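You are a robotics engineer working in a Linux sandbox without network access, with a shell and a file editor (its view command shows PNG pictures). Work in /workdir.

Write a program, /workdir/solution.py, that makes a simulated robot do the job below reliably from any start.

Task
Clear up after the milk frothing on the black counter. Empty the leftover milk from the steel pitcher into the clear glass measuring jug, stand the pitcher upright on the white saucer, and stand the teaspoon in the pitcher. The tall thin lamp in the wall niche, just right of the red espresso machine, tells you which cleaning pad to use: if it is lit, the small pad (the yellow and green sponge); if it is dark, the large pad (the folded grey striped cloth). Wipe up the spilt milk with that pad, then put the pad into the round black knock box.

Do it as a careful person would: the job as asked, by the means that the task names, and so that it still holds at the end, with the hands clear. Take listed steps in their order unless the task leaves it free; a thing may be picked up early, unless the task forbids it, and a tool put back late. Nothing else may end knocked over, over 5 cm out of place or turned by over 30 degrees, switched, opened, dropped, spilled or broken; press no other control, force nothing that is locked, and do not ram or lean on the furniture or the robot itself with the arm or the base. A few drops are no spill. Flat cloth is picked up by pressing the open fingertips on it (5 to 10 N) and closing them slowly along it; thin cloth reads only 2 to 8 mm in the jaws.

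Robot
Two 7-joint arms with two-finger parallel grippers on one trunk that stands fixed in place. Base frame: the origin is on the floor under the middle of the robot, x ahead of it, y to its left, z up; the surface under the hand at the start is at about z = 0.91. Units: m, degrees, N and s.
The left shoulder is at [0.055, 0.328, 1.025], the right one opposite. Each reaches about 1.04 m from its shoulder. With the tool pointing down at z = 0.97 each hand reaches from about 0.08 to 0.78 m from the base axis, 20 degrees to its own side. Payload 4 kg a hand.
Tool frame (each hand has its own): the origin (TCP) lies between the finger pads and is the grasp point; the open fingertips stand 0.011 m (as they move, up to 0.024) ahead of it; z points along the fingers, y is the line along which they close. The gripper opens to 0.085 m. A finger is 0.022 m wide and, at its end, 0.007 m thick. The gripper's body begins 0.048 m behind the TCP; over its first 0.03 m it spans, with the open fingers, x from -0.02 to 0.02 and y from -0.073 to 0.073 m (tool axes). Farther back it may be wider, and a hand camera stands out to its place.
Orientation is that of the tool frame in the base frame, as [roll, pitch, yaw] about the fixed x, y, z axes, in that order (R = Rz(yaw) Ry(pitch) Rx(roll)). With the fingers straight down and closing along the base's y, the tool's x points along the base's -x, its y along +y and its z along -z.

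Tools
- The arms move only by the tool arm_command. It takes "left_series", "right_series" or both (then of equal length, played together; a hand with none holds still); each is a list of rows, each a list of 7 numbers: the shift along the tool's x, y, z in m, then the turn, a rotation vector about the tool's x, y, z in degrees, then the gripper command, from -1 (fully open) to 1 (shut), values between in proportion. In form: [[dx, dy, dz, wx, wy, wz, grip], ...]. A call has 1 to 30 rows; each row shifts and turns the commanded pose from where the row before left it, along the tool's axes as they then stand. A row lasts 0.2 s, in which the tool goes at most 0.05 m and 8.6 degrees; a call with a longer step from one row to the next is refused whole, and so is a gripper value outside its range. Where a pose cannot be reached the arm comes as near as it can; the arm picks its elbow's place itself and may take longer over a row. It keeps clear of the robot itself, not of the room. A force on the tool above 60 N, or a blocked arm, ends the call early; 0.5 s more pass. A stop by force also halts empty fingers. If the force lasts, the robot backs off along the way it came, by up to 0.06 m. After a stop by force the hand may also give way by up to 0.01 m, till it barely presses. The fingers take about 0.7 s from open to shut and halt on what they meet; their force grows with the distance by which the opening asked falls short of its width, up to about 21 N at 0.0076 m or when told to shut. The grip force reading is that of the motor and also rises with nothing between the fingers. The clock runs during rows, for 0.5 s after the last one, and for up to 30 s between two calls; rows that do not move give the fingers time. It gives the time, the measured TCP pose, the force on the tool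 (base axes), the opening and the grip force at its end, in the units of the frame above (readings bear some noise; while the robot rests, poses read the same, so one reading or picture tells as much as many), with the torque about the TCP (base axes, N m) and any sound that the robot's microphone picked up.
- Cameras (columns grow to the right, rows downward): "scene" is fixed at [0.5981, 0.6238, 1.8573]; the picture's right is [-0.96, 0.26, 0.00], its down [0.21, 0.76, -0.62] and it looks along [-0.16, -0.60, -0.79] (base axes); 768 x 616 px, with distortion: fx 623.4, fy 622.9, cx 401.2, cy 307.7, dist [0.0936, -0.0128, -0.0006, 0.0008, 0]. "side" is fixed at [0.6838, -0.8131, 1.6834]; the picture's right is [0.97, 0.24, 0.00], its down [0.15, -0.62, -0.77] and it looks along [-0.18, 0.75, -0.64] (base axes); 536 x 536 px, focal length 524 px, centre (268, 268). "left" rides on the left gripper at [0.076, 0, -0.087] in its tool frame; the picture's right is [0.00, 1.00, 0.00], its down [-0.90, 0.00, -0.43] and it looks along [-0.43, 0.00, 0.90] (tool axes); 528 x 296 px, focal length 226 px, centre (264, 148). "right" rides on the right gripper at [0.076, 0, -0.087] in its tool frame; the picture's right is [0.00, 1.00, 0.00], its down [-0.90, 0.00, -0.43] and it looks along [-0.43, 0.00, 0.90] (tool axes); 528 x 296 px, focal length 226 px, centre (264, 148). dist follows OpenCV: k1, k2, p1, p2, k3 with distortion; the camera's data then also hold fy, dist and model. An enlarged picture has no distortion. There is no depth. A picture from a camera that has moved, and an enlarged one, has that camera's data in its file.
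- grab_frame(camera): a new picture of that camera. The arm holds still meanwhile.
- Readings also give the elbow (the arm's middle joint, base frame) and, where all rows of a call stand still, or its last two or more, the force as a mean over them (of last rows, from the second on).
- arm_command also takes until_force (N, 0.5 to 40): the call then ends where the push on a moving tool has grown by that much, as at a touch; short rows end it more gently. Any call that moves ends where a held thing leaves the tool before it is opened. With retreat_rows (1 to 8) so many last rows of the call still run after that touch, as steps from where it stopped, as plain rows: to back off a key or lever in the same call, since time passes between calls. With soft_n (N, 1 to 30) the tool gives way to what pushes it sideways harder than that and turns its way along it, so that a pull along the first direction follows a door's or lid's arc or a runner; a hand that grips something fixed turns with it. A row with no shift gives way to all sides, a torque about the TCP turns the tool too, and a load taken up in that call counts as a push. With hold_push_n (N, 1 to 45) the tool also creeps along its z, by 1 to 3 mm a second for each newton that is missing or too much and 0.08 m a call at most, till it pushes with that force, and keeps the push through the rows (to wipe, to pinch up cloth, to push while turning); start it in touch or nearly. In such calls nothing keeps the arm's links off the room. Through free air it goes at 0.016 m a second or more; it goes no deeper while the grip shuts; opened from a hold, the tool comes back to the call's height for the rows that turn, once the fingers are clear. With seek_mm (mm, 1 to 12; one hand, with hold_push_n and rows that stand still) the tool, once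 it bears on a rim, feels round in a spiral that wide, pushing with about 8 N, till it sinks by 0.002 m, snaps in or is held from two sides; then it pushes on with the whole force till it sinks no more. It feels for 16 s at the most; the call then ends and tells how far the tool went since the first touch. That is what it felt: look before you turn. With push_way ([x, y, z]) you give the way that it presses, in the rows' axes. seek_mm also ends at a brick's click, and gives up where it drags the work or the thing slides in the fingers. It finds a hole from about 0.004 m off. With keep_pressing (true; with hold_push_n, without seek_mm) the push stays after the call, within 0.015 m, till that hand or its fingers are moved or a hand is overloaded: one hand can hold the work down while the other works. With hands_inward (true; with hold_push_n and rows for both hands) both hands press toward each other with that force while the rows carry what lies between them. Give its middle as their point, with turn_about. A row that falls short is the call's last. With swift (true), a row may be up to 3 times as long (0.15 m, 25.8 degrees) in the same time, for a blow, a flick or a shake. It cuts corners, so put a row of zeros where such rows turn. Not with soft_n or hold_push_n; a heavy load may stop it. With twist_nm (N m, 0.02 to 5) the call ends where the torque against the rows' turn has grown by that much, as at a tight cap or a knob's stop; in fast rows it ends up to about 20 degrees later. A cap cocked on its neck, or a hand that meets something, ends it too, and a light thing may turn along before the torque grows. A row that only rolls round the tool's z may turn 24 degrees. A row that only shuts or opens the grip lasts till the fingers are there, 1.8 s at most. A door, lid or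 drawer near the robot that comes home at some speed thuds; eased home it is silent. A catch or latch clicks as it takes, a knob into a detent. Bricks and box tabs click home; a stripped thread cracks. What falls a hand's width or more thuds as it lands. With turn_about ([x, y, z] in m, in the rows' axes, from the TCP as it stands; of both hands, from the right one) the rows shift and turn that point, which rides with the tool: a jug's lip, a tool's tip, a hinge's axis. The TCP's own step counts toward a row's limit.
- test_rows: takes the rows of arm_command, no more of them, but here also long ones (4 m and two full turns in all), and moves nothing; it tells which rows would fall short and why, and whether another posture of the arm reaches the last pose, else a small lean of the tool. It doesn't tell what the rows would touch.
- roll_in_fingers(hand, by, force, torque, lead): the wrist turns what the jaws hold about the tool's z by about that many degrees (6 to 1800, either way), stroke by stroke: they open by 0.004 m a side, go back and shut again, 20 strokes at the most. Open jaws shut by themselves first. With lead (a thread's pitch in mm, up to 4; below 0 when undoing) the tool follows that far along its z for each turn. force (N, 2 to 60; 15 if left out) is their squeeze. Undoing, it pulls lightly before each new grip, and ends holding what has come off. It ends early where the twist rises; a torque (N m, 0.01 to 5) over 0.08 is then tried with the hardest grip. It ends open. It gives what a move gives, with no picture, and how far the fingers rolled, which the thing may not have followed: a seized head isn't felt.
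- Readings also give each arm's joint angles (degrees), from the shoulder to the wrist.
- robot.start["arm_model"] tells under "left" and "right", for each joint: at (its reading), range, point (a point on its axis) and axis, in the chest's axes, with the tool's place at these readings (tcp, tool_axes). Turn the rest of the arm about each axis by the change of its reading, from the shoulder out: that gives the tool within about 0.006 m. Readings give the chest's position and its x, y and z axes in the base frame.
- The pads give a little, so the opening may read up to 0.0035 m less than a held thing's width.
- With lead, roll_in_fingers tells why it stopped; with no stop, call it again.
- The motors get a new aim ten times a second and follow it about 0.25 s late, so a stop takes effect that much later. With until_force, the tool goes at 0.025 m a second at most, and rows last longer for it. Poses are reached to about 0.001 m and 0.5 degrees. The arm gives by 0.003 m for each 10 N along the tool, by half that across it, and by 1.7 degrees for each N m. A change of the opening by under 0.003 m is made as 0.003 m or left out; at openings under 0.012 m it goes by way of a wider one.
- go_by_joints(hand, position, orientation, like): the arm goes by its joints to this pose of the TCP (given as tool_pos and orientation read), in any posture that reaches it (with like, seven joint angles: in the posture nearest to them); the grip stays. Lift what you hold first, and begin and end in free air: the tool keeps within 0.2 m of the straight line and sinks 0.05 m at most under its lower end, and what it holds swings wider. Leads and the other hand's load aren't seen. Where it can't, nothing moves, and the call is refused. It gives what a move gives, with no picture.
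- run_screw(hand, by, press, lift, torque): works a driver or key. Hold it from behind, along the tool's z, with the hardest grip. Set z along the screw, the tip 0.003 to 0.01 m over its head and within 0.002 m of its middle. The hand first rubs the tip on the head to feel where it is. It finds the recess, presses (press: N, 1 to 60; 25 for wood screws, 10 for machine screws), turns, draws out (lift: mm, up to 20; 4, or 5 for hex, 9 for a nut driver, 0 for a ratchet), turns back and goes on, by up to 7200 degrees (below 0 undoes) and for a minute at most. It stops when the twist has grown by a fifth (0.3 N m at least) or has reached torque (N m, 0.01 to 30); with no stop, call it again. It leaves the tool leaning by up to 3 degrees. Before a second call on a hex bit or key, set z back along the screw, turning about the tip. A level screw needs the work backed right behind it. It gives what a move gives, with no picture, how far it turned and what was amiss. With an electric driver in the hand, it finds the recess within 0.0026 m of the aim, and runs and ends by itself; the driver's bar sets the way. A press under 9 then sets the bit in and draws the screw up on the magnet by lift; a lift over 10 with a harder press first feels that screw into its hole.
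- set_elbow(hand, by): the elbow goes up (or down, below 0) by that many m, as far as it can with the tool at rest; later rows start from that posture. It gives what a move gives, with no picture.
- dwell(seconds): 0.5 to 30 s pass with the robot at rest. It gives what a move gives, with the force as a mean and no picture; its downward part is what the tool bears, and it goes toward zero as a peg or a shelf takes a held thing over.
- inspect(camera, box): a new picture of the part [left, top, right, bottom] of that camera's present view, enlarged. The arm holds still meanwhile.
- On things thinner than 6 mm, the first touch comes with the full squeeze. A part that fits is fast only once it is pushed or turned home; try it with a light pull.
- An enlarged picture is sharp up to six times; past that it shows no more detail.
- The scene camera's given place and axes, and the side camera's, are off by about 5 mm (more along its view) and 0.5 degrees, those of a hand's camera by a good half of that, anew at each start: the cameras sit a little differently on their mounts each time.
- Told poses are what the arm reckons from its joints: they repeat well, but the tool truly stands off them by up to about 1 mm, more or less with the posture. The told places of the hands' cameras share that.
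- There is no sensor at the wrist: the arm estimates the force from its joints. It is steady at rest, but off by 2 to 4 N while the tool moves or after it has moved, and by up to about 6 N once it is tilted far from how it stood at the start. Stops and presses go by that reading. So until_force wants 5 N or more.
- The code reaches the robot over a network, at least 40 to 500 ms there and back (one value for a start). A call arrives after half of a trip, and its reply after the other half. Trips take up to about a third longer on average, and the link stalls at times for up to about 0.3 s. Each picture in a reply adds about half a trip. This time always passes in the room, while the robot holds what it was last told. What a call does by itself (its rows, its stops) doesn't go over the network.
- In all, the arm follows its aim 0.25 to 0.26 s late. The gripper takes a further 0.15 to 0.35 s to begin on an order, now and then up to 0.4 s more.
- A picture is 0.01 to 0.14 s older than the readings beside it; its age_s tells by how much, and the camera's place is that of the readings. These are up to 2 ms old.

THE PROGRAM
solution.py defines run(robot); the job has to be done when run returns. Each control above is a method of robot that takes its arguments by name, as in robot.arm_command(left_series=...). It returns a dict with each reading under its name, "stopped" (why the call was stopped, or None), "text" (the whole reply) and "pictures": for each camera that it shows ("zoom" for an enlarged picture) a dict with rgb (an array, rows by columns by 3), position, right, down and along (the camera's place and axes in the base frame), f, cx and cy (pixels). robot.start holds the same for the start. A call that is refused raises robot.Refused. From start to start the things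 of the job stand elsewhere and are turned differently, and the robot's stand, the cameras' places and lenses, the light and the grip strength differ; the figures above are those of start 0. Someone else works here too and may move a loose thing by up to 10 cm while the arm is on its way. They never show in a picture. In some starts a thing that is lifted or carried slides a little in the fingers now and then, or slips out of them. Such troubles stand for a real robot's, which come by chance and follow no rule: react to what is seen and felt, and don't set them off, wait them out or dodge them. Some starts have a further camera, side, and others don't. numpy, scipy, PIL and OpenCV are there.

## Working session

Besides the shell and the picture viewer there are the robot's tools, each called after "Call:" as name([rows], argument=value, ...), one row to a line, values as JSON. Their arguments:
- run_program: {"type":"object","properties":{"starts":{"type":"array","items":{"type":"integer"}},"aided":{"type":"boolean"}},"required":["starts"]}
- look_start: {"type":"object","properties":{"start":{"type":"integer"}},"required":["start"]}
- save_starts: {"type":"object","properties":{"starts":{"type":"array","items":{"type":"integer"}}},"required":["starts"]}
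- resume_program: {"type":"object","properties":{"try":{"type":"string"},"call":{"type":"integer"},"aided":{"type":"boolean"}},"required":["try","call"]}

Start 0 reads:
time: 0.0
left_tool_pos: [0.3741, 0.3353, 1.1295]
left_orientation: [-180.0, 0.1, 180.0]
left_force: [0.0, 0.0, 0.0]
left_wrist_torque: [0.0, 0.0, 0.0]
left_opening: 0.0853
left_grasp_force: 0.1
left_joint angles: [-109.5, -21.7, -76.5, 89.9, -21.2, 95.0, -147.9]
left_elbow: [0.104, 0.1748, 1.4131]
right_tool_pos: [0.3325, -0.1757, 1.273]
right_orientation: [-180.0, 0.0, 180.0]
right_force: [0.0, 0.0, 0.0]
right_wrist_torque: [0.0, 0.0, 0.0]
right_opening: 0.0853
right_grasp_force: 0.0
right_joint angles: [25.7, 4.4, -4.1, 59.6, 0.3, 116.1, 150.3]
right_elbow: [0.091, -0.321, 1.4441]
chest position: [0.0, -0.0, 1.0248]
chest axes: [[1.0, -0.0002, 0.0], [0.0002, 1.0, 0.0], [0.0, 0.0, 1.0]]
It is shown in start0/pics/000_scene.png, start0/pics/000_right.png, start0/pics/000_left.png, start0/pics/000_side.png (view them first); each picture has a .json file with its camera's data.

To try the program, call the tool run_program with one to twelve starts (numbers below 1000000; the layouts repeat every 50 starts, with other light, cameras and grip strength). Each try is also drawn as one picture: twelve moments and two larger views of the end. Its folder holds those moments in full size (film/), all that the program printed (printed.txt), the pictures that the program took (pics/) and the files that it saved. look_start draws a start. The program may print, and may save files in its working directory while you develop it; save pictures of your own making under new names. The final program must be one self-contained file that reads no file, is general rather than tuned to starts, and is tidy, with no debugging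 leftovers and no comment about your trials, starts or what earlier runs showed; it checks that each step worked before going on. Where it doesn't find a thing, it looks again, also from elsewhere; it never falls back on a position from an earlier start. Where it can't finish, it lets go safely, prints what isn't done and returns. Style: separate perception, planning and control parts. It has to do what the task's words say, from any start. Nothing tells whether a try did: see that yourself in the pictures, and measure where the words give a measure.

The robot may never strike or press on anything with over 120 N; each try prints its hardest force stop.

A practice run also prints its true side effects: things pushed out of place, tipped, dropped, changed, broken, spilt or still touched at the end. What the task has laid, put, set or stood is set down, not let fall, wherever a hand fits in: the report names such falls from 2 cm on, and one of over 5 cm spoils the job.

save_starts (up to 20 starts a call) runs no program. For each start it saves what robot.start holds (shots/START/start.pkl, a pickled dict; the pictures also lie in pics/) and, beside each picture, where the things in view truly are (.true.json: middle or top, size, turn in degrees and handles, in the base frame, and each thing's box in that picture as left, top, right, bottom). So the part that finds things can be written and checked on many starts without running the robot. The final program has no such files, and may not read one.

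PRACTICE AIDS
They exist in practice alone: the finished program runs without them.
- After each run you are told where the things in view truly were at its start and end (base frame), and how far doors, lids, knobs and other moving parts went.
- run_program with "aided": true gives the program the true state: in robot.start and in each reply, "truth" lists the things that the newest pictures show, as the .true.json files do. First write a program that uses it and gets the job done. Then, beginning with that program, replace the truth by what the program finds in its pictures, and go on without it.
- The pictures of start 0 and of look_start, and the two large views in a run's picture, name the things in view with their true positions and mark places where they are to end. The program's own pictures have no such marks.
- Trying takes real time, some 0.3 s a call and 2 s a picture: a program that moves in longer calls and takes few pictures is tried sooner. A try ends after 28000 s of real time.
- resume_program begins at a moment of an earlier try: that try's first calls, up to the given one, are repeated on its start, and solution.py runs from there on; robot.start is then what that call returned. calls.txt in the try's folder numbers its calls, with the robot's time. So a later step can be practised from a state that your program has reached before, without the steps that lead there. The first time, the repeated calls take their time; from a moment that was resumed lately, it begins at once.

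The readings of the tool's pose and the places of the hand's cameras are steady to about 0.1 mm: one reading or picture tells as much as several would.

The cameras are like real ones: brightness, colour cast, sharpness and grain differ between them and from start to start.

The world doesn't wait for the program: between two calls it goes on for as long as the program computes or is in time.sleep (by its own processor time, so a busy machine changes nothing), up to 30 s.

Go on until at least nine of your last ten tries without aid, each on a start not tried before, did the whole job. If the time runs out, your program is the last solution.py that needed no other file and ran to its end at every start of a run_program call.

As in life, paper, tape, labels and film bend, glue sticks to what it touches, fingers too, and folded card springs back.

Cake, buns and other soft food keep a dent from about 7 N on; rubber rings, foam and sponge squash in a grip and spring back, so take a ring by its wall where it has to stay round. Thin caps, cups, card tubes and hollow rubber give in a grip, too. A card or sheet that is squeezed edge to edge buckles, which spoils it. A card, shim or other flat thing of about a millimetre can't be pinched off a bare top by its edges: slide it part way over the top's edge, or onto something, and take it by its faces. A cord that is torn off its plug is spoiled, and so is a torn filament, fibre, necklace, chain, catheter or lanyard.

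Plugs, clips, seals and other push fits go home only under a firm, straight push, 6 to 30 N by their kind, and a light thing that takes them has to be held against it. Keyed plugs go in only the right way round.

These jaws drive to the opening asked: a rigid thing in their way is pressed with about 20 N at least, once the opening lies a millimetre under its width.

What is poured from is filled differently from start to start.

```bash
cd /workdir; ls -laR . | head -50; for f in start0/pics/*.json; do echo $f; cat $f; echo; done; nproc; free -g; python3 -V; python3 -c "import numpy, scipy, cv2, PIL; print(numpy.__version__, scipy.__version__, cv2.__version__, PIL.__version__)"; pip list 2>/dev/null
```

```text
.:
total 16
drwxr-xr-x  4 agent agent 4096 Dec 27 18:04 .
drwxr-xr-x 22 root  root  4096 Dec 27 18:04 ..
drwxr-xr-x  2 agent agent 4096 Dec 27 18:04 pics
drwxr-xr-x  3 agent agent 4096 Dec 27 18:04 start0

./pics:
total 8
drwxr-xr-x 2 agent agent 4096 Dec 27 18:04 .
drwxr-xr-x 4 agent agent 4096 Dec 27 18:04 ..

./start0:
total 12
drwxr-xr-x 3 agent agent 4096 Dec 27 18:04 .
drwxr-xr-x 4 agent agent 4096 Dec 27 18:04 ..
drwxr-xr-x 2 agent agent 4096 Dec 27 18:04 pics

./start0/pics:
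total 1412
drwxr-xr-x 2 agent agent   4096 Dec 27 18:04 .
drwxr-xr-x 3 agent agent   4096 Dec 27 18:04 ..
-rw-r--r-- 1 agent agent    191 Jan  1  1970 000_left.json
-rw-r--r-- 1 agent agent 181995 Jan  1  1970 000_left.png
-rw-r--r-- 1 agent agent    195 Jan  1  1970 000_right.json
-rw-r--r-- 1 agent agent 200437 Jan  1  1970 000_right.png
-rw-r--r-- 1 agent agent    276 Jan  1  1970 000_scene.json
-rw-r--r-- 1 agent agent 626597 Jan  1  1970 000_scene.png
-rw-r--r-- 1 agent agent    198 Jan  1  1970 000_side.json
-rw-r--r-- 1 agent agent 408603 Jan  1  1970 000_side.png
start0/pics/000_left.json
{"position": [0.2974, 0.3356, 1.2148], "right": [-0.0007, 1.0, -0.0003], "down": [0.9017, 0.0008, 0.4326], "along": [0.4326, 0.0, -0.9017], "f": 225.6, "cx": 264.0, "cy": 148.0, "age_s": 0.1}
start0/pics/000_right.json
{"position": [0.257, -0.1768, 1.3593], "right": [-0.001, 1.0, -0.0002], "down": [0.9028, 0.0011, 0.4301], "along": [0.4301, 0.0003, -0.9028], "f": 225.6, "cx": 264.0, "cy": 148.0, "age_s": 0.081}
start0/pics/000_scene.json
{"position": [0.5981, 0.6238, 1.8573], "right": [-0.965, 0.2621, 0.0], "down": [0.2062, 0.7594, -0.6171], "along": [-0.1617, -0.5955, -0.7869], "f": 623.4, "cx": 401.2, "cy": 307.7, "fy": 622.9, "dist": [0.0936, -0.0128, -0.0006, 0.0008, 0], "model": "radial", "age_s": 0.087}
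start0/pics/000_side.json
{"position": [0.6838, -0.8131, 1.6834], "right": [0.9716, 0.2365, 0.0], "down": [0.1513, -0.6217, -0.7685], "along": [-0.1818, 0.7467, -0.6398], "f": 524.2, "cx": 268.0, "cy": 268.0, "age_s": 0.102}
2
               total        used        free      shared  buff/cache   available
Mem:               3           0           3           0           0           3
Swap:              0           0           0
Python 3.13.15
2.3.5 1.16.1 4.12.0 12.3.0
```

View /workdir/start0/pics/000_scene.png

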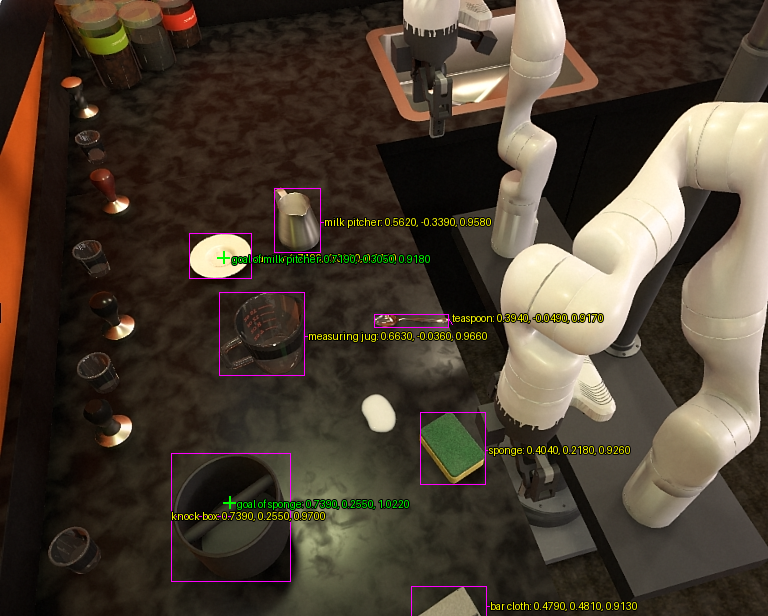

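View /workdir/start0/pics/000_side.png

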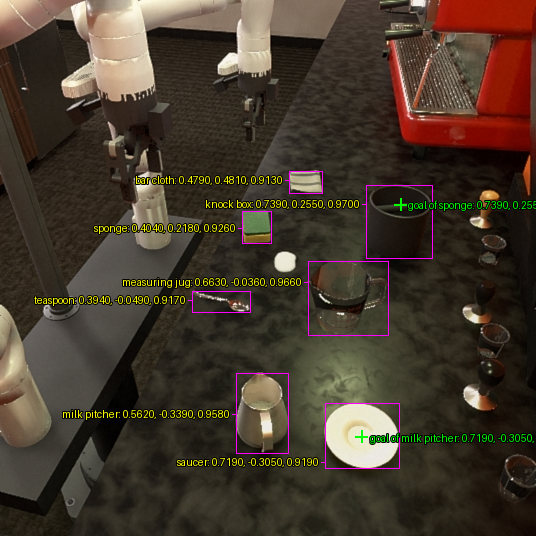

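View /workdir/start0/pics/000_left.png

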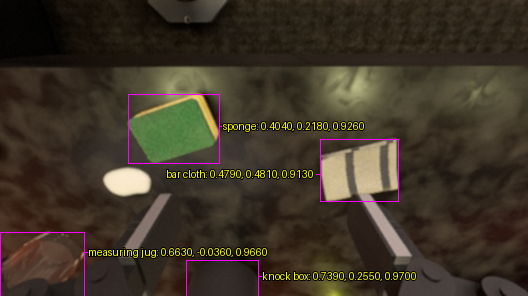

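View /workdir/start0/pics/000_right.png

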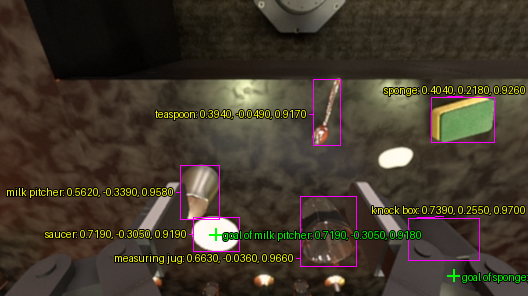

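Call:
save_starts(starts=[0,1,2,3,4,5,6,7,8,9,10,11,12,13,14,15,16,17,18,19])

```text
shots/0: start.pkl, pics/000_scene.true.json, pics/000_right.true.json, pics/000_left.true.json, pics/000_side.true.json
shots/1: start.pkl, pics/000_scene.true.json, pics/000_right.true.json, pics/000_left.true.json, pics/000_side.true.json
shots/2: start.pkl, pics/000_scene.true.json, pics/000_right.true.json, pics/000_left.true.json, pics/000_side.true.json
shots/3: start.pkl, pics/000_scene.true.json, pics/000_right.true.json, pics/000_left.true.json, pics/000_side.true.json
shots/4: start.pkl, pics/000_scene.true.json, pics/000_right.true.json, pics/000_left.true.json, pics/000_side.true.json
shots/5: start.pkl, pics/000_scene.true.json, pics/000_right.true.json, pics/000_left.true.json, pics/000_side.true.json
shots/6: start.pkl, pics/000_scene.true.json, pics/000_right.true.json, pics/000_left.true.json, pics/000_side.true.json
shots/7: start.pkl, pics/000_scene.true.json, pics/000_right.true.json, pics/000_left.true.json, pics/000_side.true.json
shots/8: start.pkl, pics/000_scene.true.json, pics/000_right.true.json, pics/000_left.true.json, pics/000_side.true.json
shots/9: start.pkl, pics/000_scene.true.json, pics/000_right.true.json, pics/000_left.true.json, pics/000_side.true.json
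shots/10: start.pkl, pics/000_scene.true.json, pics/000_right.true.json, pics/000_left.true.json, pics/000_side.true.json
shots/11: start.pkl, pics/000_scene.true.json, pics/000_right.true.json, pics/000_left.true.json, pics/000_side.true.json
shots/12: start.pkl, pics/000_scene.true.json, pics/000_right.true.json, pics/000_left.true.json, pics/000_side.true.json
shots/13: start.pkl, pics/000_scene.true.json, pics/000_right.true.json, pics/000_left.true.json, pics/000_side.true.json
shots/14: start.pkl, pics/000_scene.true.json, pics/000_right.true.json, pics/000_left.true.json, pics/000_side.true.json
shots/15: start.pkl, pics/000_scene.true.json, pics/000_right.true.json, pics/000_left.true.json, pics/000_side.true.json
shots/16: start.pkl, pics/000_scene.true.json, pics/000_right.true.json, pics/000_left.true.json, pics/000_side.true.json
shots/17: start.pkl, pics/000_scene.true.json, pics/000_right.true.json, pics/000_left.true.json, pics/000_side.true.json
shots/18: start.pkl, pics/000_scene.true.json, pics/000_right.true.json, pics/000_left.true.json, pics/000_side.true.json
shots/19: start.pkl, pics/000_scene.true.json, pics/000_right.true.json, pics/000_left.true.json, pics/000_side.true.json
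```

```bash
cd /workdir; ls shots/0 shots/0/pics; for f in shots/0/pics/*.true.json; do echo $f; cat $f; echo; done; python3 -c "
import pickle
d=pickle.load(open('shots/0/start.pkl','rb'))
for k,v in d.items():
    if k=='pictures':
        for c,p in v.items(): print(c,{a:(b.shape if a=='rgb' else b) for a,b in p.items()})
    else: print(k,repr(v))
"
```

```text
shots/0:
pics
start.pkl

shots/0/pics:
000_left.json
000_left.png
000_left.true.json
000_right.json
000_right.png
000_right.true.json
000_scene.json
000_scene.png
000_scene.true.json
000_side.json
000_side.png
000_side.true.json
shots/0/pics/000_left.true.json
{"time_s": 0.0, "things": [{"name": "milk pitcher", "centre": [0.562, -0.339, 0.958], "size": [0.118, 0.083, 0.097], "yaw": 111.0, "tilt": 0, "foot_top_z": [0.91, 1.007]}, {"name": "measuring jug", "centre": [0.663, -0.036, 0.966], "size": [0.154, 0.111, 0.112], "yaw": -159.0, "tilt": 0, "foot_top_z": [0.91, 1.022], "box": [0, 232, 84, 296]}, {"name": "saucer", "centre": [0.719, -0.305, 0.919], "size": [0.12, 0.12, 0.018], "yaw": 79.0, "tilt": 0, "foot_top_z": [0.91, 0.928]}, {"name": "teaspoon", "centre": [0.394, -0.049, 0.917], "size": [0.14, 0.029, 0.014], "yaw": -13.0, "tilt": 0, "foot_top_z": [0.91, 0.924], "handles": [[0.375, -0.045, 0.917]]}, {"name": "sponge", "centre": [0.404, 0.218, 0.926], "corners": [[0.446, 0.185, 0.913], [0.419, 0.27, 0.913], [0.362, 0.251, 0.913], [0.389, 0.166, 0.939]], "top_z": 0.942, "box": [128, 94, 219, 163]}, {"name": "knock box", "centre": [0.739, 0.255, 0.97], "size": [0.14, 0.15, 0.12], "yaw": 113.0, "tilt": 0, "foot_top_z": [0.91, 1.03], "box": [186, 260, 258, 296]}, {"name": "bar cloth", "centre": [0.479, 0.481, 0.913], "corners": [[0.535, 0.437, 0.913], [0.509, 0.544, 0.915], [0.427, 0.525, 0.911], [0.454, 0.417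, 0.925]], "top_z": 0.925, "own_corners": [[0.427, 0.525, 0.911], [0.425, 0.519, 0.913], [0.426, 0.518, 0.914], [0.429, 0.522, 0.917]], "lies_open": 0.28, "box": [320, 139, 398, 201]}]}
shots/0/pics/000_right.true.json
{"time_s": 0.0, "things": [{"name": "milk pitcher", "centre": [0.562, -0.339, 0.958], "size": [0.118, 0.083, 0.097], "yaw": 111.0, "tilt": 0, "foot_top_z": [0.91, 1.007], "box": [180, 165, 219, 219]}, {"name": "measuring jug", "centre": [0.663, -0.036, 0.966], "size": [0.154, 0.111, 0.112], "yaw": -159.0, "tilt": 0, "foot_top_z": [0.91, 1.022], "box": [300, 196, 356, 266]}, {"name": "saucer", "centre": [0.719, -0.305, 0.919], "size": [0.12, 0.12, 0.018], "yaw": 79.0, "tilt": 0, "foot_top_z": [0.91, 0.928], "box": [193, 217, 239, 251]}, {"name": "teaspoon", "centre": [0.394, -0.049, 0.917], "size": [0.14, 0.029, 0.014], "yaw": -13.0, "tilt": 0, "foot_top_z": [0.91, 0.924], "handles": [[0.375, -0.045, 0.917]], "box": [313, 79, 340, 145]}, {"name": "sponge", "centre": [0.404, 0.218, 0.926], "corners": [[0.446, 0.185, 0.913], [0.419, 0.27, 0.913], [0.362, 0.251, 0.913], [0.389, 0.166, 0.939]], "top_z": 0.942, "box": [431, 97, 494, 142]}, {"name": "knock box", "centre": [0.739, 0.255, 0.97], "size": [0.14, 0.15, 0.12], "yaw": 113.0, "tilt": 0, "foot_top_z": [0.91, 1.03], "box": [408, 218, 479, 260]}, {"name": "bar cloth", "centre": [0.479, 0.481, 0.913], "corners": [[0.535, 0.437, 0.913], [0.509, 0.544, 0.915], [0.427, 0.525, 0.911], [0.454, 0.417, 0.925]], "top_z": 0.925, "own_corners": [[0.427, 0.525, 0.911], [0.425, 0.519, 0.913], [0.426, 0.518, 0.914], [0.429, 0.522, 0.917]], "lies_open": 0.28}]}
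shots/0/pics/000_scene.true.json
{"time_s": 0.0, "things": [{"name": "milk pitcher", "centre": [0.562, -0.339, 0.958], "size": [0.118, 0.083, 0.097], "yaw": 111.0, "tilt": 0, "foot_top_z": [0.91, 1.007], "box": [274, 188, 320, 252]}, {"name": "measuring jug", "centre": [0.663, -0.036, 0.966], "size": [0.154, 0.111, 0.112], "yaw": -159.0, "tilt": 0, "foot_top_z": [0.91, 1.022], "box": [219, 292, 304, 375]}, {"name": "saucer", "centre": [0.719, -0.305, 0.919], "size": [0.12, 0.12, 0.018], "yaw": 79.0, "tilt": 0, "foot_top_z": [0.91, 0.928], "box": [189, 233, 251, 278]}, {"name": "teaspoon", "centre": [0.394, -0.049, 0.917], "size": [0.14, 0.029, 0.014], "yaw": -13.0, "tilt": 0, "foot_top_z": [0.91, 0.924], "handles": [[0.375, -0.045, 0.917]], "box": [374, 314, 448, 327]}, {"name": "sponge", "centre": [0.404, 0.218, 0.926], "corners": [[0.446, 0.185, 0.913], [0.419, 0.27, 0.913], [0.362, 0.251, 0.913], [0.389, 0.166, 0.939]], "top_z": 0.942, "box": [420, 412, 485, 484]}, {"name": "knock box", "centre": [0.739, 0.255, 0.97], "size": [0.14, 0.15, 0.12], "yaw": 113.0, "tilt": 0, "foot_top_z": [0.91, 1.03], "box": [171, 453, 290, 581]}, {"name": "bar cloth", "centre": [0.479, 0.481, 0.913], "corners": [[0.535, 0.437, 0.913], [0.509, 0.544, 0.915], [0.427, 0.525, 0.911], [0.454, 0.417, 0.925]], "top_z": 0.925, "own_corners": [[0.427, 0.525, 0.911], [0.425, 0.519, 0.913], [0.426, 0.518, 0.914], [0.429, 0.522, 0.917]], "lies_open": 0.28, "box": [411, 586, 486, 625]}]}
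shots/0/pics/000_side.true.json
{"time_s": 0.0, "things": [{"name": "milk pitcher", "centre": [0.562, -0.339, 0.958], "size": [0.118, 0.083, 0.097], "yaw": 111.0, "tilt": 0, "foot_top_z": [0.91, 1.007], "box": [236, 373, 288, 453]}, {"name": "measuring jug", "centre": [0.663, -0.036, 0.966], "size": [0.154, 0.111, 0.112], "yaw": -159.0, "tilt": 0, "foot_top_z": [0.91, 1.022], "box": [308, 261, 388, 335]}, {"name": "saucer", "centre": [0.719, -0.305, 0.919], "size": [0.12, 0.12, 0.018], "yaw": 79.0, "tilt": 0, "foot_top_z": [0.91, 0.928], "box": [325, 403, 399, 468]}, {"name": "teaspoon", "centre": [0.394, -0.049, 0.917], "size": [0.14, 0.029, 0.014], "yaw": -13.0, "tilt": 0, "foot_top_z": [0.91, 0.924], "handles": [[0.375, -0.045, 0.917]], "box": [192, 291, 250, 312]}, {"name": "sponge", "centre": [0.404, 0.218, 0.926], "corners": [[0.446, 0.185, 0.913], [0.419, 0.27, 0.913], [0.362, 0.251, 0.913], [0.389, 0.166, 0.939]], "top_z": 0.942, "box": [242, 211, 271, 243]}, {"name": "knock box", "centre": [0.739, 0.255, 0.97], "size": [0.14, 0.15, 0.12], "yaw": 113.0, "tilt": 0, "foot_top_z": [0.91, 1.03], "box": [366, 185, 432, 258]}, {"name": "bar cloth", "centre": [0.479, 0.481, 0.913], "corners": [[0.535, 0.437, 0.913], [0.509, 0.544, 0.915], [0.427, 0.525, 0.911], [0.454, 0.417, 0.925]], "top_z": 0.925, "own_corners": [[0.427, 0.525, 0.911], [0.425, 0.519, 0.913], [0.426, 0.518, 0.914], [0.429, 0.522, 0.917]], "lies_open": 0.28, "box": [289, 171, 322, 193]}]}
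stopped None
text 'time: 0.0\nleft_tool_pos: [0.3741, 0.3353, 1.1295]\nleft_orientation: [-180.0, 0.1, 180.0]\nleft_force: [0.0, 0.0, 0.0]\nleft_wrist_torque: [0.0, 0.0, 0.0]\nleft_opening: 0.0853\nleft_grasp_force: 0.1\nleft_joint angles: [-109.5, -21.7, -76.5, 89.9, -21.2, 95.0, -147.9]\nleft_elbow: [0.104, 0.1748, 1.4131]\nright_tool_pos: [0.3325, -0.1757, 1.273]\nright_orientation: [-180.0, 0.0, 180.0]\nright_force: [0.0, 0.0, 0.0]\nright_wrist_torque: [0.0, 0.0, 0.0]\nright_opening: 0.0853\nright_grasp_force: 0.0\nright_joint angles: [25.7, 4.4, -4.1, 59.6, 0.3, 116.1, 150.3]\nright_elbow: [0.091, -0.321, 1.4441]\nchest position: [0.0, -0.0, 1.0248]\nchest axes: [[1.0, -0.0002, 0.0], [0.0002, 1.0, 0.0], [0.0, 0.0, 1.0]]'
time 0.0
left_tool_pos [0.3741, 0.3353, 1.1295]
left_orientation [-180.0, 0.1, 180.0]
left_force [0.0, 0.0, 0.0]
left_wrist_torque [0.0, 0.0, 0.0]
left_opening 0.0853
left_grasp_force 0.1
left_joint angles [-109.5, -21.7, -76.5, 89.9, -21.2, 95.0, -147.9]
left_elbow [0.104, 0.1748, 1.4131]
right_tool_pos [0.3325, -0.1757, 1.273]
right_orientation [-180.0, 0.0, 180.0]
right_force [0.0, 0.0, 0.0]
right_wrist_torque [0.0, 0.0, 0.0]
right_opening 0.0853
right_grasp_force 0.0
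right_joint angles [25.7, 4.4, -4.1, 59.6, 0.3, 116.1, 150.3]
right_elbow [0.091, -0.321, 1.4441]
chest position [0.0, -0.0, 1.0248]
chest axes [[1.0, -0.0002, 0.0], [0.0002, 1.0, 0.0], [0.0, 0.0, 1.0]]
scene {'position': array([0.5981, 0.6238, 1.8573]), 'right': array([-0.965 ,  0.2621,  0.    ]), 'down': array([ 0.2062,  0.7594, -0.6171]), 'along': array([-0.1617, -0.5955, -0.7869]), 'f': 623.4, 'cx': 401.2, 'cy': 307.7, 'fy': 622.9, 'dist': array([ 0.0936, -0.0128, -0.0006,  0.0008,  0.    ]), 'model': 'radial', 'age_s': 0.087, 'rgb': (616, 768, 3)}
right {'position': array([ 0.257 , -0.1768,  1.3593]), 'right': array([-1.e-03,  1.e+00, -2.e-04]), 'down': array([0.9028, 0.0011, 0.4301]), 'along': array([ 4.301e-01,  3.000e-04, -9.028e-01]), 'f': 225.6, 'cx': 264.0, 'cy': 148.0, 'age_s': 0.081, 'rgb': (296, 528, 3)}
left {'position': array([0.2974, 0.3356, 1.2148]), 'right': array([-7.e-04,  1.e+00, -3.e-04]), 'down': array([9.017e-01, 8.000e-04, 4.326e-01]), 'along': array([ 0.4326,  0.    , -0.9017]), 'f': 225.6, 'cx': 264.0, 'cy': 148.0, 'age_s': 0.1, 'rgb': (296, 528, 3)}
side {'position': array([ 0.6838, -0.8131,  1.6834]), 'right': array([0.9716, 0.2365, 0.    ]), 'down': array([ 0.1513, -0.6217, -0.7685]), 'along': array([-0.1818,  0.7467, -0.6398]), 'f': 524.2, 'cx': 268.0, 'cy': 268.0, 'age_s': 0.102, 'rgb': (536, 536, 3)}
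arm_model {'left': {'at': [-109.54, -21.7, -76.54, 89.86, -21.24, 94.97, -147.94], 'range': [[-175.0, 175.0], [-126.0, 126.0], [-175.0, 175.0], [2.0, 145.0], [-175.0, 175.0], [-117.0, 117.0], [-175.0, 175.0]], 'point': [[0.06, 0.33, -0.1284], [0.0549, 0.3282, 0.0], [0.075, 0.2528, 0.1955], [0.1043, 0.1745, 0.3886], [0.2836, 0.2797, 0.4048], [0.3732, 0.3355, 0.4141], [0.3736, 0.3353, 0.2467]], 'axis': [[0.0, 0.0, -1.0], [-0.9424, -0.3345, 0.0], [0.1237, -0.3485, 0.9291], [-0.5216, 0.7737, 0.3596], [0.8445, 0.5283, 0.0884], [-0.5302, 0.8478, -0.0014], [0.0022, -0.0003, -1.0]], 'slides': [False, False, False, False, False, False, False], 'tcp': [0.3739, 0.3353, 0.1046], 'tool_axes': [[-1.0, 0.0006, -0.0022], [0.0006, 1.0, -0.0003], [0.0022, -0.0003, -1.0]]}, 'right': {'at': [25.74, 4.35, -4.09, 59.61, 0.34, 116.08, 150.3], 'range': [[-175.0, 175.0], [-126.0, 126.0], [-175.0, 175.0], [2.0, 145.0], [-175.0, 175.0], [-117.0, 117.0], [-175.0, 175.0]], 'point': [[0.06, -0.33, -0.1284], [0.0623, -0.3348, 0.0], [0.0795, -0.3337, 0.2098], [0.0907, -0.3212, 0.4196], [0.2502, -0.223, 0.5112], [0.3328, -0.1757, 0.5577], [0.3327, -0.1756, 0.3902]], 'axis': [[0.0, 0.0, 1.0], [-0.4342, 0.9008, 0.0], [-0.0684, -0.033, -0.9971], [-0.4972, 0.8676, 0.0054], [-0.7806, -0.4447, -0.4392], [-0.495, 0.8689, 0.0001], [0.0005, 0.0001, 1.0]], 'slides': [False, False, False, False, False, False, False], 'tcp': [0.3326, -0.1756, 0.2482], 'tool_axes': [[-1.0, 0.0005, 0.0005], [0.0005, 1.0, -0.0001], [-0.0005, -0.0001, -1.0]]}}
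```

Call:
save_starts(starts=[20,21,22,23,24,25,26,27,28,29,30,31,32,33,34,35,36,37,38,39])

```text
shots/20: start.pkl, pics/000_scene.true.json, pics/000_right.true.json, pics/000_left.true.json, pics/000_side.true.json
shots/21: start.pkl, pics/000_scene.true.json, pics/000_right.true.json, pics/000_left.true.json, pics/000_side.true.json
shots/22: start.pkl, pics/000_scene.true.json, pics/000_right.true.json, pics/000_left.true.json, pics/000_side.true.json
shots/23: start.pkl, pics/000_scene.true.json, pics/000_right.true.json, pics/000_left.true.json, pics/000_side.true.json
shots/24: start.pkl, pics/000_scene.true.json, pics/000_right.true.json, pics/000_left.true.json, pics/000_side.true.json
shots/25: start.pkl, pics/000_scene.true.json, pics/000_right.true.json, pics/000_left.true.json, pics/000_side.true.json
shots/26: start.pkl, pics/000_scene.true.json, pics/000_right.true.json, pics/000_left.true.json, pics/000_side.true.json
shots/27: start.pkl, pics/000_scene.true.json, pics/000_right.true.json, pics/000_left.true.json, pics/000_side.true.json
shots/28: start.pkl, pics/000_scene.true.json, pics/000_right.true.json, pics/000_left.true.json, pics/000_side.true.json
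shots/29: start.pkl, pics/000_scene.true.json, pics/000_right.true.json, pics/000_left.true.json, pics/000_side.true.json
shots/30: start.pkl, pics/000_scene.true.json, pics/000_right.true.json, pics/000_left.true.json, pics/000_side.true.json
shots/31: start.pkl, pics/000_scene.true.json, pics/000_right.true.json, pics/000_left.true.json, pics/000_side.true.json
shots/32: start.pkl, pics/000_scene.true.json, pics/000_right.true.json, pics/000_left.true.json, pics/000_side.true.json
shots/33: start.pkl, pics/000_scene.true.json, pics/000_right.true.json, pics/000_left.true.json, pics/000_side.true.json
shots/34: start.pkl, pics/000_scene.true.json, pics/000_right.true.json, pics/000_left.true.json, pics/000_side.true.json
shots/35: start.pkl, pics/000_scene.true.json, pics/000_right.true.json, pics/000_left.true.json, pics/000_side.true.json
shots/36: start.pkl, pics/000_scene.true.json, pics/000_right.true.json, pics/000_left.true.json, pics/000_side.true.json
shots/37: start.pkl, pics/000_scene.true.json, pics/000_right.true.json, pics/000_left.true.json, pics/000_side.true.json
shots/38: start.pkl, pics/000_scene.true.json, pics/000_right.true.json, pics/000_left.true.json, pics/000_side.true.json
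shots/39: start.pkl, pics/000_scene.true.json, pics/000_right.true.json, pics/000_left.true.json, pics/000_side.true.json
```

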